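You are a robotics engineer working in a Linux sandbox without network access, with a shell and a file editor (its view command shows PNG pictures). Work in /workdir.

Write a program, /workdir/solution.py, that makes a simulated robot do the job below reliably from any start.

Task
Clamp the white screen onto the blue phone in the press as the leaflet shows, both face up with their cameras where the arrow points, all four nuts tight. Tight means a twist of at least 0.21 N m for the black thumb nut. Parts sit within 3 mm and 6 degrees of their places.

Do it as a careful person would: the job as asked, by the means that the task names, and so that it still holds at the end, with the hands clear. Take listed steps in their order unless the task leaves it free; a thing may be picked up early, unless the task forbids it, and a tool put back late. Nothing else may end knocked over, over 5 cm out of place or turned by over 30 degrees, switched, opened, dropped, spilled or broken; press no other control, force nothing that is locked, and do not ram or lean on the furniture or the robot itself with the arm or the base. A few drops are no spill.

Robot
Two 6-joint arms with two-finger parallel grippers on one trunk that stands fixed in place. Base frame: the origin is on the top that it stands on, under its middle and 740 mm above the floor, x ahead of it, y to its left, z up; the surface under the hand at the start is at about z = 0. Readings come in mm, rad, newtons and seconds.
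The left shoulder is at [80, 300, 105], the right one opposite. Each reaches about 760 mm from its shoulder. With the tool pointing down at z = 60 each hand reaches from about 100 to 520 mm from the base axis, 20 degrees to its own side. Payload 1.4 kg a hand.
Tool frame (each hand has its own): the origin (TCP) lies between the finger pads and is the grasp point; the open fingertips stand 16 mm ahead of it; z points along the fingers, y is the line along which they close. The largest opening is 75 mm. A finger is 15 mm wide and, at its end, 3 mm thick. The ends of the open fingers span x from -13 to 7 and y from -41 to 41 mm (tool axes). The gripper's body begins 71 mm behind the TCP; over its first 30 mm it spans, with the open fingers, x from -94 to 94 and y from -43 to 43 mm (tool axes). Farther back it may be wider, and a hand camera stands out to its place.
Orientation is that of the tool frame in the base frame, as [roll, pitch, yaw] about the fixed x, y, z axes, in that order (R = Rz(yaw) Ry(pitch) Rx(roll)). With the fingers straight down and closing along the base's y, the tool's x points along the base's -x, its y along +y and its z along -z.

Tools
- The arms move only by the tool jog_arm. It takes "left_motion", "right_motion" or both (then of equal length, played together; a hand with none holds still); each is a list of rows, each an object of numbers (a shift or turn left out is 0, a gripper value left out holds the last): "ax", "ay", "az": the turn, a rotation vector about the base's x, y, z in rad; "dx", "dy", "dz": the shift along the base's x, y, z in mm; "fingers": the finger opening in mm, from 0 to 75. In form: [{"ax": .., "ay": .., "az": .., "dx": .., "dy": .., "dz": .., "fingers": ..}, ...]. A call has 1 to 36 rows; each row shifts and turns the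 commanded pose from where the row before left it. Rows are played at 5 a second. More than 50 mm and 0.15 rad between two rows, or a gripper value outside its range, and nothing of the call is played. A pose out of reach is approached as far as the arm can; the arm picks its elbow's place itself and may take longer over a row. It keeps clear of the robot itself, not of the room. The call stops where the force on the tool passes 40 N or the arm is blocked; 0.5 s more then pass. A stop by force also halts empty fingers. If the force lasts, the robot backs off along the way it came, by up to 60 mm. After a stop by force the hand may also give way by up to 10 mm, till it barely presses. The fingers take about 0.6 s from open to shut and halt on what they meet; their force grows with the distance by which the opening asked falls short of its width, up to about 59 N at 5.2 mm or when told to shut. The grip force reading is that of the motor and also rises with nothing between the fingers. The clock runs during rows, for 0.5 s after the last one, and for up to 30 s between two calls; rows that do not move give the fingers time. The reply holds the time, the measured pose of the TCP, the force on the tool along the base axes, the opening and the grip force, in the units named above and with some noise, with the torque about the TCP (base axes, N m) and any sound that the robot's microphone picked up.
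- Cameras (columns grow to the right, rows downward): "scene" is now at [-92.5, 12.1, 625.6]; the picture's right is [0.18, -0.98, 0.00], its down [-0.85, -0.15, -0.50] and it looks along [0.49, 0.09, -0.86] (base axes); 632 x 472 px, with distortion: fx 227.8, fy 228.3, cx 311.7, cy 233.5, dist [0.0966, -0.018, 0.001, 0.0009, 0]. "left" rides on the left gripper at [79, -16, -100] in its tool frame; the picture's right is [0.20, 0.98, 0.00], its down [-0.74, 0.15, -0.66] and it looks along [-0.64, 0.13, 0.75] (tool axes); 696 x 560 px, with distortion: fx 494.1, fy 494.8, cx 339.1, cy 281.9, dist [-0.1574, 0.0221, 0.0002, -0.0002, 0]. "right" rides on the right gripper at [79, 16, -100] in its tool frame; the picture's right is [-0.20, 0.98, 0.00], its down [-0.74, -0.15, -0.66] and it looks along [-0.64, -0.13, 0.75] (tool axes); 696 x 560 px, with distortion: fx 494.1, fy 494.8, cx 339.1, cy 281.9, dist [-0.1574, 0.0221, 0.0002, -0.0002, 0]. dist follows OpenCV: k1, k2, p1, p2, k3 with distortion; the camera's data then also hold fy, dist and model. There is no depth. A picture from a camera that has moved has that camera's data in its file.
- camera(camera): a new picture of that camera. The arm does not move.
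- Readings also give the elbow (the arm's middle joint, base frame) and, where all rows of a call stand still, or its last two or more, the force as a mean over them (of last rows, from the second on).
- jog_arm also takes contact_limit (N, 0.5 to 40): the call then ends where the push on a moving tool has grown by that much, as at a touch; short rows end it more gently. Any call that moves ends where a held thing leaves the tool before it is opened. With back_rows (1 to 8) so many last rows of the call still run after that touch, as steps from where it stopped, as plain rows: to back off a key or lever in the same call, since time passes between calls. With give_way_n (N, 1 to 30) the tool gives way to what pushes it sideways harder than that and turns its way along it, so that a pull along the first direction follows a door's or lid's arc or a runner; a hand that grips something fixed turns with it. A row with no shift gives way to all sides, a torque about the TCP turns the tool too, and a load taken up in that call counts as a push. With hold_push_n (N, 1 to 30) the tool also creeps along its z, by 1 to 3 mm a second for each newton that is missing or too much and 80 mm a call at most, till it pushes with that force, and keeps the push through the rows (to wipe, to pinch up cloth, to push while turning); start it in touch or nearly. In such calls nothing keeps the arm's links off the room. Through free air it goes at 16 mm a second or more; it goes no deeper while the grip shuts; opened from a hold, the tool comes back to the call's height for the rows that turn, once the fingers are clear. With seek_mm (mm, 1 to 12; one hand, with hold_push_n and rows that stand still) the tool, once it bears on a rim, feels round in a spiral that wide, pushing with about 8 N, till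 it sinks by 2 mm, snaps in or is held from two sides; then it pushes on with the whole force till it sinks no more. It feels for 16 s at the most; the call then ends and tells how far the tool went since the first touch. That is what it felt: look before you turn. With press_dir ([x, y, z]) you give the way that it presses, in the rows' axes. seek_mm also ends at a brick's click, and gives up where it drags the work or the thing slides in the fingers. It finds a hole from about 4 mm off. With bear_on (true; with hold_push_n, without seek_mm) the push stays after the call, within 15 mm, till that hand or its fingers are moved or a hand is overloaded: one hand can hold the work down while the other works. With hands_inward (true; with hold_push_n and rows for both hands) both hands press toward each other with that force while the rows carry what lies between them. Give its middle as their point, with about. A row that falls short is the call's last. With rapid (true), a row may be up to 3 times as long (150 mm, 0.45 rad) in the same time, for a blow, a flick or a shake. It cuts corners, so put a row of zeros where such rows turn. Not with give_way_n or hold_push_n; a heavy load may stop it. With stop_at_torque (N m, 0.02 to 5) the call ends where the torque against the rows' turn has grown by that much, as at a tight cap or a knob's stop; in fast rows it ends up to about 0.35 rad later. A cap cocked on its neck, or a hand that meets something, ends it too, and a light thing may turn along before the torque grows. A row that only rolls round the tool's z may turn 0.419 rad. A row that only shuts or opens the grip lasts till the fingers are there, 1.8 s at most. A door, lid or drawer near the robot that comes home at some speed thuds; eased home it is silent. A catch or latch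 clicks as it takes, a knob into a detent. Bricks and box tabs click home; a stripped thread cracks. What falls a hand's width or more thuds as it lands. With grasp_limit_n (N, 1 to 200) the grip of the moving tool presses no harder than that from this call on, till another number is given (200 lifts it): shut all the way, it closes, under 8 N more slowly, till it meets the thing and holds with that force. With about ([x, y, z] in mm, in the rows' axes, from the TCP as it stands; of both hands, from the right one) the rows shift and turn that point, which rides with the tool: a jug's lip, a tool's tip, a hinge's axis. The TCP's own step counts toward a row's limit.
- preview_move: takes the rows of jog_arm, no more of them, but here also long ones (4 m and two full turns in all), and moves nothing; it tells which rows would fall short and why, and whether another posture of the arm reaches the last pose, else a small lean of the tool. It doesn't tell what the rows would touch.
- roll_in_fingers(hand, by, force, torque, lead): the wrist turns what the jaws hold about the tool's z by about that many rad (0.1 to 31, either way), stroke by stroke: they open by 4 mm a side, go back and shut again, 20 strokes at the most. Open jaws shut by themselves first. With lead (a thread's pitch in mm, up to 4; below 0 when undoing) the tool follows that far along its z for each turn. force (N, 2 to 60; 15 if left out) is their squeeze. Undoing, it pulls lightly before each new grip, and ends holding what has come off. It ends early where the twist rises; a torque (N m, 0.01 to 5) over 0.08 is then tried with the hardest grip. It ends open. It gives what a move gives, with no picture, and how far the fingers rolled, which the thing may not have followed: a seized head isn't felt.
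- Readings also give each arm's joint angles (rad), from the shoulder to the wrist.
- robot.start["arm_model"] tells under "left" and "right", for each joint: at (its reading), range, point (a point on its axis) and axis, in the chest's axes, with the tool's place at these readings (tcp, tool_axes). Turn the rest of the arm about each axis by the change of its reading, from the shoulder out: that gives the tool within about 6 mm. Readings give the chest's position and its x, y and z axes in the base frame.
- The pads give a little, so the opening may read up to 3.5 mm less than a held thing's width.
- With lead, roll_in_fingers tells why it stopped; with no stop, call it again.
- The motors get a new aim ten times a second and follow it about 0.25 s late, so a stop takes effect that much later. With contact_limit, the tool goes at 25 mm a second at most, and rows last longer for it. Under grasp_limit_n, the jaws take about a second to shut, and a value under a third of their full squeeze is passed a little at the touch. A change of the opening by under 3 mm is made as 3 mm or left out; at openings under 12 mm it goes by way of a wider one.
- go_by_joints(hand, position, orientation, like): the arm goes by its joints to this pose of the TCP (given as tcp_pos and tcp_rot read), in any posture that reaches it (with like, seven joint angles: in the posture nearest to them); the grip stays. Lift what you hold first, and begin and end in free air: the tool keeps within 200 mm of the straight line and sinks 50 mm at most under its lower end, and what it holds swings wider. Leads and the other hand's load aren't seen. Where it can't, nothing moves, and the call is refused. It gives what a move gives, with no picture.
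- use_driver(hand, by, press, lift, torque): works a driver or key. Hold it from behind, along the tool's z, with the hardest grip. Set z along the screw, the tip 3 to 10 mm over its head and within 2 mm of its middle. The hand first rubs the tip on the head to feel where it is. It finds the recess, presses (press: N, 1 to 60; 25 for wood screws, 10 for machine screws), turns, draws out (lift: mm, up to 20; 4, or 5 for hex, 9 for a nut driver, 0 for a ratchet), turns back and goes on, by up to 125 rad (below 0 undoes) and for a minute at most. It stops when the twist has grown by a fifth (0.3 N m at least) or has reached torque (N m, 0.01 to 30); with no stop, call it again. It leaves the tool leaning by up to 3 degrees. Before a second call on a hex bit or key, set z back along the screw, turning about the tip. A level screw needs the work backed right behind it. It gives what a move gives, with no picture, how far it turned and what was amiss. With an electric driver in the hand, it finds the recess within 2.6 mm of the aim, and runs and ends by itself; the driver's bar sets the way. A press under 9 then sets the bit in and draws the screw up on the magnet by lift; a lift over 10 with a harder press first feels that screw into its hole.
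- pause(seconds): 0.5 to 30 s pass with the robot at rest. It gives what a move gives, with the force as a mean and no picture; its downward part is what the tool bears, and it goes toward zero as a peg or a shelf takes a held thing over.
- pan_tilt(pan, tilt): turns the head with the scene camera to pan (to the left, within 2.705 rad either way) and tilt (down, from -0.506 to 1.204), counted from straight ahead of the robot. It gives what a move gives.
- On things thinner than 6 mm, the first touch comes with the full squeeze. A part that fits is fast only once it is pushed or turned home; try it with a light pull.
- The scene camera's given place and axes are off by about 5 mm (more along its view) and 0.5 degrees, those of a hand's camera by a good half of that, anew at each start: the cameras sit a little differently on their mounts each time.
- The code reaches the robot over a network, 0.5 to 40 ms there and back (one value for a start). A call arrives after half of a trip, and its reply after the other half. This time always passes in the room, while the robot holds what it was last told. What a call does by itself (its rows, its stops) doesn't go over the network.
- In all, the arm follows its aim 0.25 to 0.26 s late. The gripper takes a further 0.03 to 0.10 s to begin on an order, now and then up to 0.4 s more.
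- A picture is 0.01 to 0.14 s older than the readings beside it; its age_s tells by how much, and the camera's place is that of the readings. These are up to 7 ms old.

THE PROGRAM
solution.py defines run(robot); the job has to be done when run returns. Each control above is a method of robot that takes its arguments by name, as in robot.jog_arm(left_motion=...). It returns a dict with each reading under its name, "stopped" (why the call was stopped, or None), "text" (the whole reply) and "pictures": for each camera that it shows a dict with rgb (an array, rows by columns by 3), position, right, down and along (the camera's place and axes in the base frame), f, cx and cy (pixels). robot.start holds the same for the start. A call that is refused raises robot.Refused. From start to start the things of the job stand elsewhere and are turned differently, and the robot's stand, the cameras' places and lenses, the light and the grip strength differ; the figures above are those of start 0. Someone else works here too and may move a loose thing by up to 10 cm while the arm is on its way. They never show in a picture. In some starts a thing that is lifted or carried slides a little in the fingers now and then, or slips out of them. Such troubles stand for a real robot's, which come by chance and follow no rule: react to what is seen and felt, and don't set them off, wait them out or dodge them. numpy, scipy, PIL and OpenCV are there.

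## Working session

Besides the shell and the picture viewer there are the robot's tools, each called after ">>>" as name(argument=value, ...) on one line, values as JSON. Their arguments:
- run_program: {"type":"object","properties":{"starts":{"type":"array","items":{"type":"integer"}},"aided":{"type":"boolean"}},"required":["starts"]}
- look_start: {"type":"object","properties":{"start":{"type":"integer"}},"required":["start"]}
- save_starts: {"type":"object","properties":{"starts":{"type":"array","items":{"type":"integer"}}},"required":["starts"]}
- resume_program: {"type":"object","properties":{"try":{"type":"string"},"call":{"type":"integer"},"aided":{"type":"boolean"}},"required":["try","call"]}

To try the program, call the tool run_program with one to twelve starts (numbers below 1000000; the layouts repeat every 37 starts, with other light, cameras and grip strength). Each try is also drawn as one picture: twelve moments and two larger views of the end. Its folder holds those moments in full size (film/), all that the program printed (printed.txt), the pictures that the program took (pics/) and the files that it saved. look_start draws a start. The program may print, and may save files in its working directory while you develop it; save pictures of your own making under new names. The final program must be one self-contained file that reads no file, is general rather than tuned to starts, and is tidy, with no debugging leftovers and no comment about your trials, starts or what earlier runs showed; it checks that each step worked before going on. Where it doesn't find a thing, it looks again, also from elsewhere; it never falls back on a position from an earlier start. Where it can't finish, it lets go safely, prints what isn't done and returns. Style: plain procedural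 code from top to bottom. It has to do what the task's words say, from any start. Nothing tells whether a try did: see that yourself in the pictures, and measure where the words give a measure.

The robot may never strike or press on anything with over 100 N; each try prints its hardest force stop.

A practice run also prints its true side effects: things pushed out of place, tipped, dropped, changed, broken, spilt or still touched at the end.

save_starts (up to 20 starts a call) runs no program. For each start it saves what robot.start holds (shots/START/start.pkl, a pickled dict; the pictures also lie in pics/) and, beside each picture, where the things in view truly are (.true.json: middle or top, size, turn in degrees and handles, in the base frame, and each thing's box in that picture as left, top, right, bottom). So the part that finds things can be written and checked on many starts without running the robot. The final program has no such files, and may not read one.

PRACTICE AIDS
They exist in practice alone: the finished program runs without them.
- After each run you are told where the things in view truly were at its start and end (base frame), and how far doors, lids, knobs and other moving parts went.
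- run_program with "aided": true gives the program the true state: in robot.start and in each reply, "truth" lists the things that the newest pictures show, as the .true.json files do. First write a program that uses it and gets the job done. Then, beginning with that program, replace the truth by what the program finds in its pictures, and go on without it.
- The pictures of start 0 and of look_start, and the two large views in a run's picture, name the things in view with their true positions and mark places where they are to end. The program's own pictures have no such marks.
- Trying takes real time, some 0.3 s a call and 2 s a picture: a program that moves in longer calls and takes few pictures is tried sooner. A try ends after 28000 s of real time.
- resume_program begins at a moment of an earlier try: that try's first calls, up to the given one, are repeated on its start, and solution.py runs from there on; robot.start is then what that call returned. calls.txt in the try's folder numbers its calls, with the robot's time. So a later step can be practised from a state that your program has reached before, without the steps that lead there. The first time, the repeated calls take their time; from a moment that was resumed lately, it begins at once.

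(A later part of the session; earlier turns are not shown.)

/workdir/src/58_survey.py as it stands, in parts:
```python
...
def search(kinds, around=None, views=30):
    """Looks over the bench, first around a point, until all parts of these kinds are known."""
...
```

>>> run_program(starts=[100,101,102,103,104,105,106,107,108,109,110,111])

```text
start 100: the program ran to its end; ended at 1128 s after 780 calls; force stops 0; side effects: none; picture: runs/045_start100/film.png
truly, at the start (base frame, mm): corner stop middle [230.0, -52.0, 7.0], turned 93.0 degrees; corner stop middle [302.0, 111.0, 7.0], turned -44.0 degrees; corner stop middle [209.0, -142.0, 7.0], turned -178.0 degrees; corner stop middle [231.0, 7.0, 7.0], turned -87.0 degrees; blue phone body middle [452.0, 29.0, 15.0], turned -96.0 degrees; white screen middle [471.0, -117.0, 12.0], turned -90.0 degrees; yellow foam pad middle [437.0, 192.0, 5.0], turned 142.0 degrees; red press plate middle [455.0, -446.0, 17.0], turned -90.0 degrees; rubber spring middle [362.0, -397.0, 6.0], turned -47.0 degrees; rubber spring middle [289.0, -634.0, 6.0], turned -38.0 degrees; rubber spring middle [225.0, -290.0, 6.0], turned 140.0 degrees; black thumb nut middle [154.0, -466.0, 7.0], turned 71.0 degrees; black thumb nut middle [182.0, -225.0, 7.0], turned -133.0 degrees; black thumb nut middle [169.0, -328.0, 7.0], turned -143.0 degrees; black thumb nut middle [121.0, -580.0, 7.0], turned 10.0 degrees; leaflet middle [619.0, -177.0, 133.0], turned -90.0 degrees
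truly, at the end (base frame, mm): corner stop middle [294.0, -113.0, 22.0], turned 90.0 degrees; corner stop middle [294.0, -241.0, 22.0], turned -177.0 degrees; corner stop middle [356.0, -242.0, 22.0], turned -90.0 degrees; yellow foam pad middle [325.0, -178.0, 30.0], turned 90.0 degrees; red press plate middle [325.0, -178.0, 52.0], turned -90.0 degrees; rubber spring middle [291.0, -275.0, 46.0], turned 1.0 degrees; rubber spring middle [360.0, -80.0, 46.0], turned 68.0 degrees; rubber spring middle [360.0, -275.0, 46.0], turned 170.0 degrees; rubber spring middle [290.0, -79.0, 46.0], turned -23.0 degrees; black thumb nut middle [290.0, -80.0, 59.0], turned 55.0 degrees; black thumb nut middle [360.0, -276.0, 59.0], turned 74.0 degrees; black thumb nut middle [360.0, -79.0, 59.0], turned 172.0 degrees; black thumb nut middle [290.0, -276.0, 59.0], turned -14.0 degrees; leaflet middle [619.0, -177.0, 133.0], turned -90.0 degrees
real 750 0.61 0.59 0.48 0.56
Done: the screen is clamped on the phone and all four nuts are tight.

start 101: the program ran to its end; ended at 1037 s after 690 calls; force stops 0; side effects: none; picture: runs/045_start101/film.png
truly, at the start (base frame, mm): corner stop middle [331.0, 219.0, 7.0], turned 146.0 degrees; corner stop middle [241.0, 58.0, 7.0], turned -167.0 degrees; corner stop middle [85.0, 52.0, 7.0], turned -94.0 degrees; corner stop middle [218.0, 195.0, 7.0], turned 148.0 degrees; blue phone body middle [444.0, 129.0, 15.0], turned -93.0 degrees; white screen middle [429.0, -37.0, 12.0], turned -100.0 degrees; yellow foam pad middle [281.0, 366.0, 5.0], turned -76.0 degrees; red press plate middle [561.0, -406.0, 17.0], turned 18.0 degrees; rubber spring middle [427.0, -200.0, 6.0], turned -63.0 degrees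; rubber spring middle [379.0, -259.0, 6.0], turned 10.0 degrees; black thumb nut middle [342.0, -343.0, 7.0], turned 1.0 degrees; black thumb nut middle [221.0, -12.0, 7.0], turned -32.0 degrees; black thumb nut middle [309.0, -285.0, 7.0], turned 154.0 degrees; black thumb nut middle [225.0, -133.0, 7.0], turned 156.0 degrees; leaflet middle [604.0, 29.0, 133.0], turned -92.0 degrees
truly, at the end (base frame, mm): corner stop middle [294.0, -13.0, 22.0], turned 90.0 degrees; corner stop middle [356.0, -141.0, 22.0], turned -92.0 degrees; corner stop middle [356.0, -13.0, 22.0], turned 1.0 degrees; corner stop middle [294.0, -141.0, 22.0], turned -180.0 degrees; white screen middle [325.0, -77.0, 24.0], turned -90.0 degrees; yellow foam pad middle [325.0, -78.0, 30.0], turned 90.0 degrees; red press plate middle [324.0, -78.0, 52.0], turned 90.0 degrees; rubber spring middle [290.0, 20.0, 46.0], turned -103.0 degrees; rubber spring middle [360.0, 20.0, 46.0], turned -106.0 degrees; rubber spring middle [290.0, -176.0, 46.0], turned 56.0 degrees; black thumb nut middle [360.0, -176.0, 59.0], turned 41.0 degrees; black thumb nut middle [290.0, -175.0, 59.0], turned -38.0 degrees; black thumb nut middle [360.0, 21.0, 59.0], turned -159.0 degrees; black thumb nut middle [290.0, 20.0, 59.0], turned 86.0 degrees; leaflet middle [604.0, 29.0, 133.0], turned -92.0 degrees
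real 697 0.46 0.54 0.49 0.65
Done: the screen is clamped on the phone and all four nuts are tight.

start 102: the program ran to its end; ended at 1138 s after 740 calls; force stops 0; side effects: none; picture: runs/045_start102/film.png
truly, at the start (base frame, mm): corner stop middle [205.0, -10.0, 7.0], turned 10.0 degrees; corner stop middle [298.0, 227.0, 7.0], turned -94.0 degrees; corner stop middle [234.0, -126.0, 7.0], turned -138.0 degrees; corner stop middle [188.0, 208.0, 7.0], turned 143.0 degrees; blue phone body middle [364.0, 148.0, 4.0], turned -86.0 degrees; white screen middle [443.0, -5.0, 12.0], turned -75.0 degrees; yellow foam pad middle [283.0, 365.0, 5.0], turned 15.0 degrees; red press plate middle [431.0, -446.0, 17.0], turned 67.0 degrees; rubber spring middle [395.0, -220.0, 6.0], turned 17.0 degrees; rubber spring middle [252.0, -202.0, 6.0], turned -12.0 degrees; rubber spring middle [458.0, -232.0, 6.0], turned 60.0 degrees; rubber spring middle [421.0, -102.0, 6.0], turned 60.0 degrees; black thumb nut middle [295.0, -323.0, 7.0], turned 119.0 degrees; black thumb nut middle [149.0, -164.0, 7.0], turned 139.0 degrees; leaflet middle [619.0, -77.0, 133.0], turned -90.0 degrees
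truly, at the end (base frame, mm): corner stop middle [294.0, -13.0, 22.0], turned 91.0 degrees; corner stop middle [294.0, -142.0, 22.0], turned -180.0 degrees; red press plate middle [325.0, -77.0, 52.0], turned 90.0 degrees; rubber spring middle [360.0, 21.0, 46.0], turned -23.0 degrees; rubber spring middle [360.0, -175.0, 46.0], turned -120.0 degrees; black thumb nut middle [290.0, 21.0, 59.0], turned 91.0 degrees; black thumb nut middle [290.0, -175.0, 59.0], turned -82.0 degrees; black thumb nut middle [360.0, -176.0, 59.0], turned -74.0 degrees; black thumb nut middle [360.0, 20.0, 59.0], turned 44.0 degrees; leaflet middle [619.0, -77.0, 133.0], turned -90.0 degrees
real 734 0.53 0.59 0.70 0.52
Done: the screen is clamped on the phone and all four nuts are tight.

start 103: the program ran to its end; ended at 1127 s after 722 calls; force stops 0; side effects: none; picture: runs/045_start103/film.png
truly, at the start (base frame, mm): corner stop middle [327.0, 207.0, 7.0], turned 9.0 degrees; corner stop middle [188.0, 52.0, 7.0], turned -62.0 degrees; corner stop middle [213.0, 221.0, 7.0], turned 173.0 degrees; blue phone body middle [289.0, 309.0, 4.0], turned -103.0 degrees; white screen middle [418.0, 131.0, 12.0], turned -90.0 degrees; yellow foam pad middle [178.0, 485.0, 5.0], turned -75.0 degrees; red press plate middle [233.0, -222.0, 17.0], turned -55.0 degrees; rubber spring middle [397.0, -30.0, 6.0], turned -108.0 degrees; rubber spring middle [125.0, 96.0, 6.0], turned 164.0 degrees; rubber spring middle [218.0, -64.0, 6.0], turned 146.0 degrees; black thumb nut middle [382.0, -126.0, 7.0], turned -136.0 degrees; black thumb nut middle [460.0, -239.0, 7.0], turned -151.0 degrees; black thumb nut middle [127.0, -17.0, 7.0], turned 22.0 degrees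; leaflet middle [568.0, 71.0, 133.0], turned -89.0 degrees
truly, at the end (base frame, mm): corner stop middle [245.0, 136.0, 22.0], turned 90.0 degrees; corner stop middle [244.0, 8.0, 22.0], turned -180.0 degrees; red press plate middle [276.0, 72.0, 51.0], turned 90.0 degrees; rubber spring middle [310.0, 170.0, 46.0], turned 172.0 degrees; black thumb nut middle [240.0, -26.0, 59.0], turned -83.0 degrees; black thumb nut middle [310.0, -26.0, 59.0], turned 162.0 degrees; black thumb nut middle [240.0, 170.0, 59.0], turned -20.0 degrees; black thumb nut middle [310.0, 170.0, 59.0], turned 71.0 degrees; leaflet middle [568.0, 71.0, 133.0], turned -89.0 degrees
real 755 0.46 0.56 0.73 0.46
Done: the screen is clamped on the phone and all four nuts are tight.

start 104: the program ran to its end; ended at 1177 s after 729 calls; force stops 0; side effects: none; picture: runs/045_start104/film.png
truly, at the start (base frame, mm): corner stop middle [223.0, 326.0, 7.0], turned -17.0 degrees; corner stop middle [179.0, 164.0, 7.0], turned -65.0 degrees; corner stop middle [236.0, 222.0, 7.0], turned 50.0 degrees; blue phone body middle [347.0, 247.0, 4.0], turned -103.0 degrees; white screen middle [444.0, 22.0, 9.0], turned -85.0 degrees; yellow foam pad middle [378.0, 406.0, 5.0], turned 115.0 degrees; red press plate middle [514.0, -364.0, 17.0], turned -146.0 degrees; rubber spring middle [105.0, -118.0, 6.0], turned -106.0 degrees; rubber spring middle [150.0, -49.0, 6.0], turned 52.0 degrees; rubber spring middle [190.0, -253.0, 6.0], turned -75.0 degrees; rubber spring middle [249.0, -59.0, 6.0], turned 128.0 degrees; black thumb nut middle [232.0, 87.0, 7.0], turned 136.0 degrees; black thumb nut middle [250.0, -247.0, 7.0], turned -89.0 degrees; black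 thumb nut middle [120.0, -163.0, 7.0], turned -175.0 degrees; leaflet middle [605.0, -2.0, 133.0], turned -86.0 degrees
truly, at the end (base frame, mm): corner stop middle [294.0, -41.0, 22.0], turned -177.0 degrees; corner stop middle [294.0, 87.0, 22.0], turned 90.0 degrees; red press plate middle [325.0, 22.0, 51.0], turned -90.0 degrees; rubber spring middle [359.0, 121.0, 46.0], turned -105.0 degrees; rubber spring middle [360.0, -76.0, 46.0], turned 156.0 degrees; black thumb nut middle [290.0, 120.0, 59.0], turned -54.0 degrees; black thumb nut middle [360.0, -76.0, 59.0], turned -69.0 degrees; black thumb nut middle [360.0, 120.0, 59.0], turned -171.0 degrees; black thumb nut middle [290.0, -76.0, 59.0], turned -89.0 degrees; leaflet middle [605.0, -2.0, 133.0], turned -86.0 degrees
real 791 0.68 0.90 0.54 0.53
Done: the screen is clamped on the phone and all four nuts are tight.

start 105: the program ran to its end; ended at 1093 s after 718 calls; force stops 0; side effects: none; picture: runs/045_start105/film.png
truly, at the start (base frame, mm): corner stop middle [410.0, 65.0, 7.0], turned 7.0 degrees; corner stop middle [137.0, 178.0, 7.0], turned -120.0 degrees; corner stop middle [195.0, 181.0, 7.0], turned -137.0 degrees; blue phone body middle [442.0, 344.0, 15.0], turned -92.0 degrees; white screen middle [450.0, 201.0, 12.0], turned -91.0 degrees; yellow foam pad middle [132.0, 441.0, 5.0], turned -48.0 degrees; red press plate middle [434.0, -114.0, 17.0], turned 89.0 degrees; rubber spring middle [200.0, -21.0, 6.0], turned -3.0 degrees; rubber spring middle [184.0, -200.0, 6.0], turned -25.0 degrees; rubber spring middle [255.0, 147.0, 6.0], turned -24.0 degrees; rubber spring middle [264.0, -39.0, 6.0], turned 147.0 degrees; black thumb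 nut middle [328.0, -56.0, 7.0], turned 171.0 degrees; black thumb nut middle [113.0, 114.0, 7.0], turned -16.0 degrees; black thumb nut middle [282.0, -185.0, 7.0], turned 108.0 degrees; black thumb nut middle [440.0, -303.0, 7.0], turned -2.0 degrees; leaflet middle [615.0, 138.0, 133.0], turned -92.0 degrees
truly, at the end (base frame, mm): corner stop middle [294.0, 59.0, 22.0], turned -178.0 degrees; corner stop middle [294.0, 187.0, 22.0], turned 89.0 degrees; red press plate middle [325.0, 122.0, 51.0], turned 90.0 degrees; rubber spring middle [361.0, 221.0, 46.0], turned 136.0 degrees; black thumb nut middle [360.0, 220.0, 59.0], turned -175.0 degrees; black thumb nut middle [290.0, 221.0, 59.0], turned -76.0 degrees; black thumb nut middle [360.0, 24.0, 59.0], turned -24.0 degrees; black thumb nut middle [290.0, 24.0, 59.0], turned -55.0 degrees; leaflet middle [615.0, 138.0, 133.0], turned -92.0 degrees
real 753 0.49 0.68 0.76 0.47
Done: the screen is clamped on the phone and all four nuts are tight.

start 106: the program ran to its end; ended at 1672 s after 889 calls; force stops 0; side effects: none; picture: runs/045_start106/film.png
truly, at the start (base frame, mm): corner stop middle [145.0, -115.0, 7.0], turned -54.0 degrees; corner stop middle [338.0, 133.0, 7.0], turned -77.0 degrees; corner stop middle [217.0, 102.0, 7.0], turned -84.0 degrees; corner stop middle [250.0, 288.0, 7.0], turned 96.0 degrees; blue phone body middle [437.0, 127.0, 15.0], turned -87.0 degrees; white screen middle [450.0, -17.0, 12.0], turned -90.0 degrees; yellow foam pad middle [482.0, 280.0, 5.0], turned -78.0 degrees; red press plate middle [526.0, -446.0, 17.0], turned 92.0 degrees; rubber spring middle [398.0, -110.0, 6.0], turned -152.0 degrees; rubber spring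 middle [210.0, -200.0, 6.0], turned -26.0 degrees; rubber spring middle [411.0, -203.0, 6.0], turned -128.0 degrees; rubber spring middle [366.0, -207.0, 6.0], turned -58.0 degrees; black thumb nut middle [155.0, -48.0, 7.0], turned 11.0 degrees; black thumb nut middle [250.0, -76.0, 7.0], turned -161.0 degrees; black thumb nut middle [323.0, -411.0, 7.0], turned 114.0 degrees; black thumb nut middle [221.0, -143.0, 7.0], turned 43.0 degrees
truly, at the end (base frame, mm): corner stop middle [356.0, -141.0, 22.0], turned -92.0 degrees; corner stop middle [294.0, -141.0, 22.0], turned -178.0 degrees; corner stop middle [356.0, -13.0, 22.0], turned 0.0 degrees; corner stop middle [294.0, -13.0, 22.0], turned 90.0 degrees; blue phone body middle [324.0, -77.0, 19.0], turned -90.0 degrees; white screen middle [325.0, -77.0, 24.0], turned -90.0 degrees; yellow foam pad middle [327.0, -77.0, 30.0], turned -90.0 degrees; red press plate middle [325.0, -78.0, 51.0], turned 90.0 degrees; rubber spring middle [360.0, -175.0, 46.0], turned -37.0 degrees; rubber spring middle [291.0, 21.0, 46.0], turned 11.0 degrees; rubber spring middle [361.0, 21.0, 46.0], turned -68.0 degrees; rubber spring middle [290.0, -176.0, 46.0], turned 122.0 degrees; black thumb nut middle [290.0, -176.0, 59.0], turned -148.0 degrees; black thumb nut middle [360.0, 20.0, 59.0], turned 152.0 degrees; black thumb nut middle [290.0, 20.0, 59.0], turned -166.0 degrees; black thumb nut middle [360.0, -176.0, 59.0], turned 7.0 degrees
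real 1277 0.68 0.54 0.52 0.54
Done: the screen is clamped on the phone and all four nuts are tight.

start 107: the program ran to its end; ended at 1169 s after 766 calls; force stops 0; side effects: none; picture: runs/045_start107/film.png
truly, at the start (base frame, mm): corner stop middle [239.0, 233.0, 7.0], turned 104.0 degrees; corner stop middle [497.0, 524.0, 7.0], turned -56.0 degrees; corner stop middle [223.0, 331.0, 7.0], turned -30.0 degrees; corner stop middle [283.0, 320.0, 7.0], turned -27.0 degrees; blue phone body middle [393.0, 386.0, 10.0], turned -122.0 degrees; white screen middle [432.0, 194.0, 12.0], turned -90.0 degrees; yellow foam pad middle [172.0, 456.0, 5.0], turned 146.0 degrees; red press plate middle [425.0, -147.0, 17.0], turned -90.0 degrees; rubber spring middle [637.0, -112.0, 6.0], turned -133.0 degrees; rubber spring middle [208.0, 33.0, 6.0], turned -78.0 degrees; rubber spring middle [341.0, -373.0, 6.0], turned -91.0 degrees; rubber spring middle [156.0, -123.0, 6.0], turned 141.0 degrees; black thumb nut middle [437.0, 92.0, 7.0], turned 97.0 degrees; black thumb nut middle [408.0, 0.0, 7.0], turned 1.0 degrees; black thumb nut middle [228.0, -178.0, 7.0], turned 0.0 degrees; black thumb nut middle [324.0, -248.0, 7.0], turned -171.0 degrees
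truly, at the end (base frame, mm): corner stop middle [294.0, 58.0, 22.0], turned -180.0 degrees; corner stop middle [294.0, 187.0, 22.0], turned 89.0 degrees; red press plate middle [325.0, 123.0, 52.0], turned -90.0 degrees; rubber spring middle [361.0, 220.0, 46.0], turned 173.0 degrees; black thumb nut middle [290.0, 220.0, 59.0], turned -97.0 degrees; black thumb nut middle [360.0, 221.0, 59.0], turned -73.0 degrees; black thumb nut middle [360.0, 24.0, 59.0], turned -9.0 degrees; black thumb nut middle [290.0, 24.0, 59.0], turned -100.0 degrees; leaflet middle [608.0, 138.0, 133.0], turned -94.0 degrees
real 815 0.50 0.54 0.49 0.57
Done: the screen is clamped on the phone and all four nuts are tight.

start 108: the program ran to its end; ended at 1204 s after 833 calls; force stops 0; side effects: none; picture: runs/045_start108/film.png
truly, at the start (base frame, mm): corner stop middle [182.0, 123.0, 7.0], turned 122.0 degrees; corner stop middle [433.0, 473.0, 7.0], turned 65.0 degrees; corner stop middle [473.0, 102.0, 7.0], turned -35.0 degrees; corner stop middle [239.0, 233.0, 7.0], turned -101.0 degrees; blue phone body middle [415.0, 358.0, 15.0], turned -82.0 degrees; white screen middle [419.0, 210.0, 9.0], turned -92.0 degrees; yellow foam pad middle [415.0, 564.0, 5.0], turned -8.0 degrees; red press plate middle [426.0, -173.0, 17.0], turned 105.0 degrees; rubber spring middle [258.0, -187.0, 6.0], turned 130.0 degrees; rubber spring middle [230.0, -301.0, 6.0], turned -43.0 degrees; rubber spring middle [318.0, -243.0, 6.0], turned -145.0 degrees; rubber spring middle [421.0, -333.0, 6.0], turned 81.0 degrees; black thumb nut middle [174.0, -225.0, 7.0], turned -114.0 degrees; black thumb nut middle [247.0, 0.0, 7.0], turned -46.0 degrees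; black thumb nut middle [257.0, -130.0, 7.0], turned -28.0 degrees; black thumb nut middle [84.0, -42.0, 7.0], turned 128.0 degrees
truly, at the end (base frame, mm): corner stop middle [294.0, 187.0, 22.0], turned 90.0 degrees; corner stop middle [294.0, 58.0, 22.0], turned 180.0 degrees; red press plate middle [325.0, 122.0, 52.0], turned 90.0 degrees; black thumb nut middle [290.0, 24.0, 59.0], turned 149.0 degrees; black thumb nut middle [290.0, 221.0, 59.0], turned -46.0 degrees; black thumb nut middle [360.0, 25.0, 59.0], turned -95.0 degrees; black thumb nut middle [360.0, 220.0, 59.0], turned 157.0 degrees; leaflet middle [618.0, 164.0, 133.0], turned -91.0 degrees
real 792 0.50 0.46 0.55 0.56
Done: the screen is clamped on the phone and all four nuts are tight.

start 109: the program ran to its end; ended at 996 s after 666 calls; force stops 0; side effects: none; picture: runs/045_start109/film.png
truly, at the start (base frame, mm): corner stop middle [163.0, -60.0, 7.0], turned 26.0 degrees; corner stop middle [241.0, -82.0, 7.0], turned -119.0 degrees; corner stop middle [270.0, 88.0, 7.0], turned -30.0 degrees; corner stop middle [304.0, 188.0, 7.0], turned 4.0 degrees; blue phone body middle [398.0, 158.0, 11.0], turned -89.0 degrees; white screen middle [435.0, -63.0, 11.0], turned -101.0 degrees; yellow foam pad middle [260.0, 317.0, 5.0], turned -165.0 degrees; red press plate middle [310.0, -498.0, 17.0], turned -156.0 degrees; rubber spring middle [184.0, -108.0, 6.0], turned -105.0 degrees; rubber spring middle [427.0, -309.0, 6.0], turned 161.0 degrees; rubber spring middle [400.0, -182.0, 6.0], turned -146.0 degrees; rubber spring middle [466.0, -345.0, 6.0], turned -93.0 degrees; black thumb nut middle [245.0, -280.0, 7.0], turned -133.0 degrees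; black thumb nut middle [458.0, -188.0, 7.0], turned 106.0 degrees; black thumb nut middle [128.0, -245.0, 7.0], turned 111.0 degrees; black thumb nut middle [360.0, -234.0, 7.0], turned 128.0 degrees
truly, at the end (base frame, mm): corner stop middle [294.0, -14.0, 22.0], turned 86.0 degrees; corner stop middle [294.0, -142.0, 22.0], turned -180.0 degrees; corner stop middle [355.0, -142.0, 22.0], turned -89.0 degrees; corner stop middle [356.0, -13.0, 22.0], turned 0.0 degrees; blue phone body middle [324.0, -78.0, 19.0], turned -90.0 degrees; white screen middle [324.0, -78.0, 24.0], turned -90.0 degrees; yellow foam pad middle [324.0, -78.0, 30.0], turned 90.0 degrees; red press plate middle [325.0, -78.0, 52.0], turned -90.0 degrees; rubber spring middle [360.0, -176.0, 46.0], turned -34.0 degrees; rubber spring middle [291.0, 21.0, 46.0], turned -52.0 degrees; rubber spring middle [290.0, -175.0, 46.0], turned 141.0 degrees; black thumb nut middle [290.0, -176.0, 59.0], turned 86.0 degrees; black thumb nut middle [360.0, 20.0, 59.0], turned 165.0 degrees; black thumb nut middle [290.0, 20.0, 59.0], turned -91.0 degrees; black thumb nut middle [360.0, -176.0, 59.0], turned 30.0 degrees; leaflet middle [608.0, -11.0, 133.0], turned -93.0 degrees
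real 699 0.57 0.49 0.51 0.46
Done: the screen is clamped on the phone and all four nuts are tight.

start 110: the program ran to its end; ended at 1110 s after 707 calls; force stops 1, the hardest at 40 N; side effects: none; picture: runs/045_start110/film.png
truly, at the start (base frame, mm): corner stop middle [425.0, -92.0, 7.0], turned 52.0 degrees; corner stop middle [137.0, 94.0, 7.0], turned -156.0 degrees; corner stop middle [473.0, 384.0, 7.0], turned 154.0 degrees; blue phone body middle [365.0, 238.0, 4.0], turned -75.0 degrees; white screen middle [459.0, 99.0, 12.0], turned -90.0 degrees; yellow foam pad middle [299.0, 454.0, 5.0], turned 20.0 degrees; red press plate middle [445.0, -338.0, 17.0], turned -82.0 degrees; rubber spring middle [155.0, -40.0, 6.0], turned -83.0 degrees; rubber spring middle [440.0, -17.0, 6.0], turned -157.0 degrees; rubber spring middle [169.0, -329.0, 6.0], turned -124.0 degrees; rubber spring middle [157.0, -153.0, 6.0], turned -5.0 degrees; black thumb nut middle [381.0, -171.0, 7.0], turned 149.0 degrees; black thumb nut middle [219.0, -67.0, 7.0], turned 174.0 degrees; black thumb nut middle [203.0, 34.0, 7.0], turned 142.0 degrees; black thumb nut middle [308.0, -414.0, 7.0], turned 103.0 degrees; leaflet middle [621.0, 24.0, 133.0], turned -89.0 degrees
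truly, at the end (base frame, mm): corner stop middle [294.0, -41.0, 22.0], turned -180.0 degrees; corner stop middle [294.0, 87.0, 22.0], turned 90.0 degrees; red press plate middle [326.0, 22.0, 51.0], turned -90.0 degrees; rubber spring middle [360.0, 121.0, 46.0], turned -142.0 degrees; rubber spring middle [359.0, -76.0, 46.0], turned 23.0 degrees; black thumb nut middle [290.0, -76.0, 59.0], turned 4.0 degrees; black thumb nut middle [360.0, 120.0, 59.0], turned 24.0 degrees; black thumb nut middle [290.0, 120.0, 59.0], turned -127.0 degrees; black thumb nut middle [360.0, -76.0, 59.0], turned -23.0 degrees; leaflet middle [621.0, 24.0, 133.0], turned -89.0 degrees
real 744 0.58 0.52 0.46 0.53
Done: the screen is clamped on the phone and all four nuts are tight.

start 111: the program ran to its end; ended at 1174 s after 780 calls; force stops 0; side effects: none; picture: runs/045_start111/film.png
truly, at the start (base frame, mm): corner stop middle [557.0, 252.0, 7.0], turned 171.0 degrees; corner stop middle [176.0, 160.0, 7.0], turned 20.0 degrees; corner stop middle [358.0, 262.0, 7.0], turned -137.0 degrees; corner stop middle [170.0, -25.0, 7.0], turned -74.0 degrees; blue phone body middle [436.0, 255.0, 15.0], turned -89.0 degrees; white screen middle [440.0, 94.0, 12.0], turned -95.0 degrees; yellow foam pad middle [320.0, 432.0, 5.0], turned -42.0 degrees; red press plate middle [476.0, -317.0, 17.0], turned -5.0 degrees; rubber spring middle [173.0, 68.0, 6.0], turned 103.0 degrees; rubber spring middle [227.0, -330.0, 6.0], turned -16.0 degrees; rubber spring middle [318.0, -381.0, 6.0], turned 92.0 degrees; rubber spring middle [189.0, -194.0, 6.0], turned 2.0 degrees; black thumb nut middle [258.0, -209.0, 7.0], turned -111.0 degrees; black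 thumb nut middle [249.0, -8.0, 7.0], turned 90.0 degrees; black thumb nut middle [235.0, -109.0, 7.0], turned -70.0 degrees; black thumb nut middle [249.0, -274.0, 7.0], turned 168.0 degrees
truly, at the end (base frame, mm): corner stop middle [294.0, 87.0, 22.0], turned 90.0 degrees; corner stop middle [294.0, -42.0, 22.0], turned 179.0 degrees; red press plate middle [325.0, 23.0, 51.0], turned 90.0 degrees; rubber spring middle [360.0, -75.0, 46.0], turned 53.0 degrees; rubber spring middle [360.0, 121.0, 46.0], turned 67.0 degrees; black thumb nut middle [290.0, -76.0, 59.0], turned 78.0 degrees; black thumb nut middle [290.0, 120.0, 59.0], turned -20.0 degrees; black thumb nut middle [360.0, 120.0, 59.0], turned -50.0 degrees; black thumb nut middle [360.0, -76.0, 59.0], turned -150.0 degrees; leaflet middle [598.0, 1.0, 133.0], turned -92.0 degrees
real 796 0.49 0.67 0.58 0.54
Done: the screen is clamped on the phone and all four nuts are tight.
```

```bash
cd /workdir; cat ev.sh; ./ev.sh 045 130 70
```

```text
#!/bin/bash
# events of a run
for d in runs/$1*; do echo "== $d: $(tail -1 $d/printed.txt | cut -c1-100)"; grep -E "FAILED|TAKE False|PUT False|SITS False|RID|LAID|STOP|SOUND|None|slot shove" $d/log.txt | cut -c1-${2:-130} | head -${3:-14}; done
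== runs/045_start100: Done: the screen is clamped on the phone and all four nuts are tight.
[216 p64] SITS False pad
== runs/045_start101: Done: the screen is clamped on the phone and all four nuts are tight.
== runs/045_start102: Done: the screen is clamped on the phone and all four nuts are tight.
[192 p58]   STOP jog_arm stopped in row 4 (left hand): the held thing left the tool; the commanded pose is now the measured one []
[194 p58] RID None
[194 p58] TAKE False gap 64.1 grip 0.1
== runs/045_start103: Done: the screen is clamped on the phone and all four nuts are tight.
== runs/045_start104: Done: the screen is clamped on the phone and all four nuts are tight.
[158 p55] PUT False
[235 p76] PUT False
== runs/045_start105: Done: the screen is clamped on the phone and all four nuts are tight.
[266 p85] PUT False
== runs/045_start106: Done: the screen is clamped on the phone and all four nuts are tight.
[95 p35]   STOP jog_arm stopped in row 3 (left hand): the held thing left the tool; the commanded pose is now the measured one []
[97 p36] PUT False
[97 p36] PUT False
[97 p36] PUT False
[102 p38] SITS False stop
[102 p38] RID None
[115 p44] APPROACH FAILED
[115 p44] TAKE False gap 41.2 grip 0.1
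[139 p50] PLAN stop left slot None cost 4.8 seat [-6.5, -2.0, -1.57, 0.39, -0.1] gap 45 at (394.2 61.4 10.1 y102.1 t23.8)
[141 p51] APPROACH FAILED
[141 p51] TAKE False gap 45.4 grip 0.1
[141 p51] PLAN stop left slot None cost 6.5 seat [-2.0, -6.5, 0.0, 0.7, 0.1] gap 45 at (403.8 25.8 -5.1 y-8.1 t32.7)
[143 p52] APPROACH FAILED
[143 p52] TAKE False gap 45.4 grip 0.1
[145 p53] PLAN stop None
[154 p57] APPROACH FAILED
[154 p57] TAKE False gap 41.2 grip 0.0
[166 p63] APPROACH FAILED
[166 p63] TAKE False gap 45.9 grip 0.1
[170 p65] APPROACH FAILED
[170 p65] TAKE False gap 44.8 grip 0.1
[176 p68] APPROACH FAILED
[176 p68] TAKE False gap 44.8 grip 0.1
[180 p70] APPROACH FAILED
[180 p70] TAKE False gap 44.8 grip 0.0
[184 p72] APPROACH FAILED
[184 p72] TAKE False gap 44.8 grip 0.1
[217 p85]   STOP jog_arm None ['left hand out of reach, approached as far as the arm can: row 2 (row 2: joint 4 at its end (1 is a
[220 p85]   STOP jog_arm stopped in row 8 (left hand): the force on the tool changed by as much as was asked; the commanded pose n
[222 p85] LAID
[222 p85] RID None
[290 p104] SITS False screen
[303 p106] TAKE False gap 74.7 grip 0.0
== runs/045_start107: Done: the screen is clamped on the phone and all four nuts are tight.
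[291 p92] PUT False
[348 p110] PLAN spring right slot None cost 7.6 seat [0.0, 0.0, 1.31, 0.77, -0.1] gap 35 at (634.5 -115.2 -0.6 y-0.3 t0.0)
[351 p111] APPROACH FAILED
[351 p111] TAKE False gap 34.6 grip 0.0
[351 p111] PLAN spring right slot None cost 9.4 seat [0.0, 0.0, 0.26, 0.7, 0.28] gap 35 at (640.3 -109.6 2.7 y-0.3 t0.0)
[366 p114] LAID
== runs/045_start108: Done: the screen is clamped on the phone and all four nuts are tight.
[191 p61] APPROACH FAILED
[191 p61] TAKE False gap 74.6 grip 0.0
[232 p70] SITS False screen
[257 p77] SITS False screen
== runs/045_start109: Done: the screen is clamped on the phone and all four nuts are tight.
== runs/045_start110: Done: the screen is clamped on the phone and all four nuts are tight.
[261 p85]   STOP jog_arm stopped in row 2 (right hand): the force on the tool passed its limit at 40 N (the readings are from afte
[349 p112] APPROACH FAILED
[349 p112] TAKE False gap 46.4 grip 0.0
== runs/045_start111: Done: the screen is clamped on the phone and all four nuts are tight.
[103 p38] PLAN stop left slot None cost 5.0 seat [-6.5, -2.0, -1.57, 0.0, -0.2] gap 45 at (551.7 246.7 -1.4 y170.9 t0.1)
[117 p41] LAID
[348 p107] PUT False
[348 p107] PUT False
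[348 p107] PUT False
[354 p107] LAID
[354 p107] RID None
```

```bash
cd /workdir && cat lg.sh pw.py | head -30; ./lg.sh 045_start108 205 285 "PLAN|refit|SITS|PUT|TAKE|mv|KIND" 60 150
```

```text
#!/bin/bash
# lg.sh RUN from to [pattern] [lines] [width]
awk -v a=$2 -v b=$3 '{n=substr($1,2)+0} n>=a && n<=b' runs/$1/log.txt | grep -E "${4:-.}" | sed 's/press frame/P/; s/\.0\b//g; s/  */ /g' | cut -c1-${6:-110} | head -${5:-25}
from dv import *
# close crops of the held or nearest part
ims=[]
for a in sys.argv[1:]:
    run,n=a.split(':'); v=loadv(glob.glob(f'runs/{run}*/st/p{n}.pkl')[0]); X=apply(corrected(v['hand'],v['reading']),(0,0,12))
    p=S['held'] or min(S['parts'],key=lambda p:np.linalg.norm(middle_of(p)-X))
    if S['held'] is None: X=middle_of(p)
    im=cropat(v,X,80,2.2,gamma=0.45); cv2.putText(im,a,(5,20),0,0.6,(0,255,255),2); ims.append(im)
sheet(ims,'v/s.png',4)
[205 p64] refit screen 1.00 1538 d [-0.6 2.7 0.4 1.1 6.5 2.6]
[207 p65] refit screen 0.99 1806 d [-1.1 0.6 -0.6 0. 0.2 0. ]
[211 p65] mv 1 miss [-0.8 -0.2 1.5 -0.1 0. 0.3] F [ 2.2 -0.6 0.1]
[212 p65] mv 1 miss [-0.7 0.2 1.4 -0.1 0. 0.3] F [-2.6 0.1 0.2]
[213 p65] mv 1 miss [-1. -0. 2. -0.1 0. 0.3] F [ 2.1 -1. 0.9]
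[216 p66] refit screen 0.98 1938 d [ 0.7 -0. 1.2 -0.3 -0.2 -0. ]
[216 p66] TAKE True gap 58.4 grip 16.5
[218 p67] refit screen 0.89 1758 d [-0.1 0. 0.2 0. 0.1 -0. ]
[221 p68] refit screen 0.98 1935 d [-0. -0. 0. 0. 0.1 -0. ]
[226 p68] mv 1 miss [ 0.2 -1.6 1.7 -0.2 -0.1 0. ] F [ 2.5 -0.1 3. ]
[227 p68] mv 1 miss [ 0.3 -1.8 2.2 -0.1 0. 0. ] F [0.5 2.2 3.4]
[227 p68] PUT True
[230 p69] refit screen 1.00 1441 d [ 2. -0.1 2.9 0. -3.2 -0.1]
[232 p70] refit screen 1.00 1147 d [ 2.3 -0.4 2.7 -0.1 -3.4 -0.1]
[232 p70] SITS False screen
[232 p70] PLAN screen left slot 0 cost 0.2 seat [0, 0, 0, 0, 0] gap 75 at (325.3 120.8 24.7 y-90.4 t3.3)
[234 p71] refit screen 1.00 1416 d [ 0.1 0.4 -0.1 0.2 0.1 0.2]
[236 p72] refit screen 1.00 1890 d [ 0.9 -0.8 -0.3 -0.2 0.2 -0.2]
[238 p72] mv 1 miss [0.2 0.4 0.1 0.1 0. 0. ] F [-1.2 1.5 0.3]
[239 p72] mv 1 miss [0.4 0.3 0.4 0.1 0. 0. ] F [ 0.1 -0.3 1.7]
[242 p73] refit screen 0.91 1782 d [-0.9 0. 0.5 0.2 0.1 -0.1]
[242 p73] TAKE True gap 58.7 grip 10.2
[244 p74] refit screen 0.88 1720 d [ 0. -0. -0.1 0.1 -0.1 0. ]
[246 p75] refit screen 0.96 1889 d [-0.1 0. 0.2 -0. 0.2 -0.1]
[251 p75] mv 1 miss [-0.6 1.3 3.4 0.4 -0.1 0.1] F [-1.3 -0.7 8. ]
[252 p75] mv 1 miss [-0.6 1.7 3.3 0.5 -0.2 0.2] F [-0.9 -0.7 11.1]
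[252 p75] PUT True
[255 p76] refit screen 0.99 1353 d [-1.6 -0.7 6.4 0.1 6.3 0.1]
[257 p77] refit screen 1.00 1090 d [-2.1 -0.6 6.1 -0. 6. 0.2]
[257 p77] SITS False screen
[257 p77] PLAN screen right slot 0 cost 1.6 seat [0, 0, 3.14, 0.39, 0] gap 75 at (324.5 124.3 28.1 y-90.3 t5.9)
[260 p78] refit screen 0.92 1042 d [-0. -0.1 0.6 -0.1 0.4 -0.1]
[262 p79] refit screen 0.81 1487 d [-0.9 -1.5 0.1 -0. -0. 0.3]
[266 p79] mv 1 miss [ 0.1 -0.9 1.9 0.1 0.1 0.4] F [-0.1 -0.4 2.8]
[267 p79] mv 1 miss [-0.8 -0.7 -0. 0.1 0.2 0.1] F [0.6 0.5 1.8]
[268 p79] mv 1 miss [-0.7 0.1 -1. 0. 0.2 0.1] F [2.2 1.1 1.2]
[271 p80] refit screen 0.80 1504 d [ 0.2 -0.1 1.3 0.2 -0. 0. ]
[271 p80] TAKE True gap 58.7 grip 12.4
[273 p81] refit screen 0.84 1579 d [-0.1 0. -0.1 0. 0. 0. ]
[275 p82] refit screen 0.86 1626 d [ 0. -0. 0. -0. -0. 0.]
[280 p82] mv 1 miss [-0.9 -1.2 2.3 -0.5 0.1 0.1] F [2.2 0.8 0.3]
[281 p82] mv 1 miss [-0.7 -1.2 1.5 -0.4 0.1 0. ] F [-1.2 -2.2 -1.2]
[281 p82] PUT True
[284 p83] refit screen 0.97 978 d [ 0.8 0.4 0.2 -0. -0.3 -0.3]
[284 p83] SITS True screen
[284 p83] KIND screen True 316
[284 p83] PLAN pad left slot 0 cost 1.2 seat [0, 0, 3.14, 0.13, 0] gap 73 at (416.8 567.6 -0.2 y172.1 t0.2)
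```

```bash
cd /workdir && ./lg.sh 045_start108 216 252 "settle|mv|press" 60 150; cat > t76.py <<'E'
import re,glob,sys,numpy as np
np.set_printoptions(precision=1,suppress=True,linewidth=200)
R={}
for f in sorted(glob.glob('runs/0[234]*/log.txt')):
    if int(f[5:8])<int(sys.argv[1]) or 33<=int(f[5:8])<=44: continue
    L=open(f).read().split('\n'); kind=None
    vec=lambda s:np.array(re.search(r'\[([-\d. e]+)\]',s.split(']',1)[1]).group(1).split(),float)
    for i,l in enumerate(L):
        if ' PLAN ' in l: kind=l.split()[3]
        if 'PUT True' in l:
            j=i
            while ' settle' not in L[j]: j-=1
            mv=[x for x in L[j:i] if ' mv ' in x]
            k=i
            while k<len(L) and 'SITS' not in L[k]: k+=1
            if k<len(L): R.setdefault(kind,[]).append((np.hypot(*vec(L[j])[:2]),np.hypot(*vec(mv[0])[:2]),'SITS True' in L[k],f))
for k,r in R.items():
    a=np.array([x[:3] for x in r],float); print(k,len(a),'settle',np.percentile(a[:,0],[50,90,100]),'after',np.percentile(a[:,1],[50,90,100]),'fail',[(round(x[0],1),round(x[1],1),x[3][5:-8]) for x in r if not x[2]])
E
python t76.py 24 | sed 's/np.float64//g' | cut -c1-700
```

```text
[218 p67] press left 0.89 865 (325.2 122.8 0 y-90.3 t0)
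[220 p67] settle True [-1. 0.5 0.6 -0.1 -0.2 -0.1] F [-3.4 1.8 -0.7]
[221 p68] press left 0.87 1096 (325.1 122.8 0 y-90.3 t0)
[225 p68] settle True [ 0.5 -1.4 0.1 -0.1 0.1 0.1] F [ 2.3 -2.7 -0.1]
[226 p68] mv 1 miss [ 0.2 -1.6 1.7 -0.2 -0.1 0. ] F [ 2.5 -0.1 3. ]
[227 p68] mv 1 miss [ 0.3 -1.8 2.2 -0.1 0. 0. ] F [0.5 2.2 3.4]
[230 p69] press left 0.86 1230 (325.1 122.8 0 y-90.3 t0)
[232 p70] press left 0.85 1080 (325.1 122.8 0 y-90.3 t0)
[234 p71] press left 0.86 1243 (325.1 122.8 0 y-90.3 t0)
[235 p71] settle True [-0.4 -0.6 3. 0.1 -0.2 -0.3] F [0.9 1. 1.6]
[237 p72] settle True [-0.3 0.1 0.5 -0. -0.4 -0.2] F [0.6 1. 2.3]
[238 p72] mv 1 miss [0.2 0.4 0.1 0.1 0. 0. ] F [-1.2 1.5 0.3]
[239 p72] mv 1 miss [0.4 0.3 0.4 0.1 0. 0. ] F [ 0.1 -0.3 1.7]
[244 p74] press left 0.93 906 (325.1 122.8 0 y-90.3 t0)
[245 p74] settle True [-0.5 1.4 1.7 -0.3 0.1 0.1] F [ 1.3 -0.5 -0.2]
[246 p75] press left 0.85 1104 (325.1 122.8 0 y-90.3 t0)
[250 p75] settle True [-0.9 0.3 0.6 0.5 0.1 0. ] F [-2.2 2.7 0.9]
[251 p75] mv 1 miss [-0.6 1.3 3.4 0.4 -0.1 0.1] F [-1.3 -0.7 8. ]
[252 p75] mv 1 miss [-0.6 1.7 3.3 0.5 -0.2 0.2] F [-0.9 -0.7 11.1]
stop 191 settle [0.4 1.  1.6] after [0.5 1.  1.7] fail []
phone 43 settle [0.4 0.9 1.4] after [0.7 1.1 1.4] fail []
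screen 49 settle [0.5 1.1 2.5] after [0.7 1.3 1.8] fail [((0.3), (0.9), '030_start0'), ((0.4), (0.6), '045_start106'), ((1.5), (1.6), '045_start108'), ((0.9), (1.4), '045_start108')]
pad 44 settle [0.4 0.8 1.9] after [0.7 1.2 1.9] fail [((0.2), (1.9), '045_start100')]
plate 43 settle [0.4 0.9 1.4] after [0.6 1.2 1.6] fail []
spring 174 settle [0.5 0.9 1.7] after [0.5 1.  2.4] fail [((0.7), (2.4), '031_start7'), ((0.4), (1.1), '032_start31')]
nut 204 settle [0.5 0.8 1.9] after [0.6 1.  1.5] fail [((0.3), (0.1), '030_start0'), ((0.1), (0.7), '030_start0'), ((0.6), (1.2), '030_start0'), ((0.3), (0.6), '030_start0'), ((0.4), (0.9), '030_start0'), ((0.4), (0.5), '030_start0'), ((0.4), (0.6), '030_start0'), ((0.2), (0.4), '030_start0'), ((1.1), (0.6), '030_start0'), ((0.5), (0.6), '030_start0'), ((0.5), (0.6), '030_start0'), ((0.6), (0.7), '030_start2'), ((1.1), (0.5), '030_start2'), ((0.6), (0.5), '030_start2'), ((0.4), (0.7), '030_start2'), ((0.4), (1.1), '030_start2'), ((0.2), (0.4), '030_start2'), ((0.7), (0.8), '030_start2'), ((0.4), (0.3), '030_start2'), ((0.4), (1.1), '030_start2'), ((0.7), (0.8), '030_start2'), ((0.4), (0.7), 
```

```bash
cd /workdir && ./lg.sh 045_start106 276 335 "PLAN|refit|SITS|PUT|TAKE|mv|KIND" 50 130;  python pw.py 045_start106:101 045_start106:102 045_start106:104 045_start106:106 045_start106:44 045_start106:51 045_start106:57 045_start106:65 045_start106:68 045_start106:72 045_start106:80 045_start106:84
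```

```text
[278 p100] refit screen 0.99 1877 d [-0.2 -0.1 0.8 -0.2 0. -0.1]
[278 p100] TAKE True gap 58.1 grip 16.6
[280 p101] refit screen 0.96 1818 d [-0.1 -0. 0. 0.1 0. -0. ]
[282 p102] refit screen 0.98 1859 d [-0.1 0. 0.1 -0. 0. 0. ]
[284 p102] mv 1 miss [ 0.6 0.1 1.4 0.1 -0.4 0.2] F [ 0.2 -0.5 2.3]
[285 p102] mv 1 miss [ 0.5 -0.2 1.3 -0.2 -0.4 0.3] F [ 2.4 -2.3 6.4]
[285 p102] PUT True
[288 p103] refit screen 1.00 1212 d [ 0.2 2.1 3.8 6.3 -0.2 0.8]
[290 p104] refit screen 1.00 900 d [-0.6 2.3 3.2 6.1 -0.2 0.9]
[290 p104] SITS False screen
[290 p104] PLAN screen right slot 0 cost 1 seat [0, 0, 3.14, 0.13, 0] gap 75 at (327.6 -76.9 25.1 y-89.1 t6.1)
[293 p105] refit spring 1.00 221 d [-0. 0.7 -0. 0. -0. -0. ]
[293 p105] refit nut 0.00 0 d [ 0. 0. 0. -0. -0. -0.]
[293 p105] refit nut 0.99 274 d [ 1. -0.9 0.5 -0. -0. 0. ]
[293 p105] refit screen 1.00 1341 d [ 0.8 0.2 -0. 0.3 0.1 -0. ]
[296 p106] refit screen 0.93 1854 d [ 0.2 0.7 0.1 0.2 0.2 -0.1]
[298 p106] mv 1 miss [ 0.4 1. 1.7 0.1 -0.2 0.3] F [ 0.2 -0.2 1. ]
[299 p106] mv 1 miss [ 0.4 0.6 0.7 0.1 -0.2 0.2] F [-0.8 0.9 2. ]
[300 p106] mv 1 miss [ 0.4 -0. 0.3 -0.1 -0.1 0.2] F [-0.7 -0.8 1.2]
[303 p106] TAKE False gap 74.7 grip 0
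[303 p106] PLAN screen left slot 0 cost 1.7 seat [0, 0, 0, 0.26, 0] gap 75 at (328.6 -77.9 25.3 y-89.1 t6.7)
[306 p107] refit spring 1.00 176 d [-0.1 0.5 -0.9 -0. 0. -0. ]
[306 p107] refit nut 1.00 254 d [-0.5 2.3 -1.3 0. -0. 0. ]
[306 p107] refit nut 0.98 282 d [-0.3 1.7 -0.7 -0. -0. 0. ]
[306 p107] refit screen 1.00 1167 d [-0.8 -2.7 -3.9 -6.6 -0.1 -0.7]
[308 p108] refit screen 0.98 1777 d [-0.3 0.2 0.3 -0.2 0. 0.1]
[310 p108] mv 1 miss [-1. -0.1 0.9 0.1 -0.1 0. ] F [-0.2 0. 1.4]
[311 p108] mv 1 miss [-0.9 -0.1 0. 0.1 -0.1 0. ] F [-1.1 0.1 1.2]
[314 p109] refit screen 0.96 1902 d [ 1. -0. 0.3 -0. 0.1 0.1]
[314 p109] TAKE True gap 58.9 grip 10.4
[316 p110] refit screen 0.96 1901 d [-0. -0. 0. 0. 0. -0.]
[318 p111] refit screen 0.97 1930 d [-0.1 0. 0.1 0. 0. 0. ]
[320 p111] mv 1 miss [-0.8 0.6 -2. 0.1 0. -0.2] F [ 3.4 -4.7 -0.2]
[321 p111] mv 1 miss [-0.7 0.6 -1.7 0.1 0. -0.2] F [ 3.7 -3.6 -1. ]
[321 p111] PUT True
[324 p112] refit screen 1.00 1207 d [-0.9 -0.4 -0.1 -0. -0.1 -0. ]
[324 p112] SITS True screen
[324 p112] KIND screen True 818
[324 p112] PLAN pad left slot 0 cost 1.4 seat [0, 0, 3.14, 0.26, 0] gap 73 at (483.2 283.1 -1.8 y102 t0.2)
[326 p113] refit pad 1.00 677 d [-2.9 1.5 0.6 0.2 0.3 -0.2]
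[328 p114] refit pad 0.99 968 d [-0.8 0.1 -0.3 0. -0.1 -0.1]
[330 p114] mv 1 miss [-0.8 1.4 0.6 -0. -0.1 -0.4] F [-0.6 0.6 3. ]
[331 p114] mv 1 miss [-0.1 0.2 -0.4 -0.2 -0.1 -0.2] F [0.3 0.3 1.5]
[334 p115] refit pad 0.99 1036 d [ 0.3 -0. 0.1 -0.2 0.2 -0.1]
[334 p115] TAKE True gap 52 grip 4.3
```

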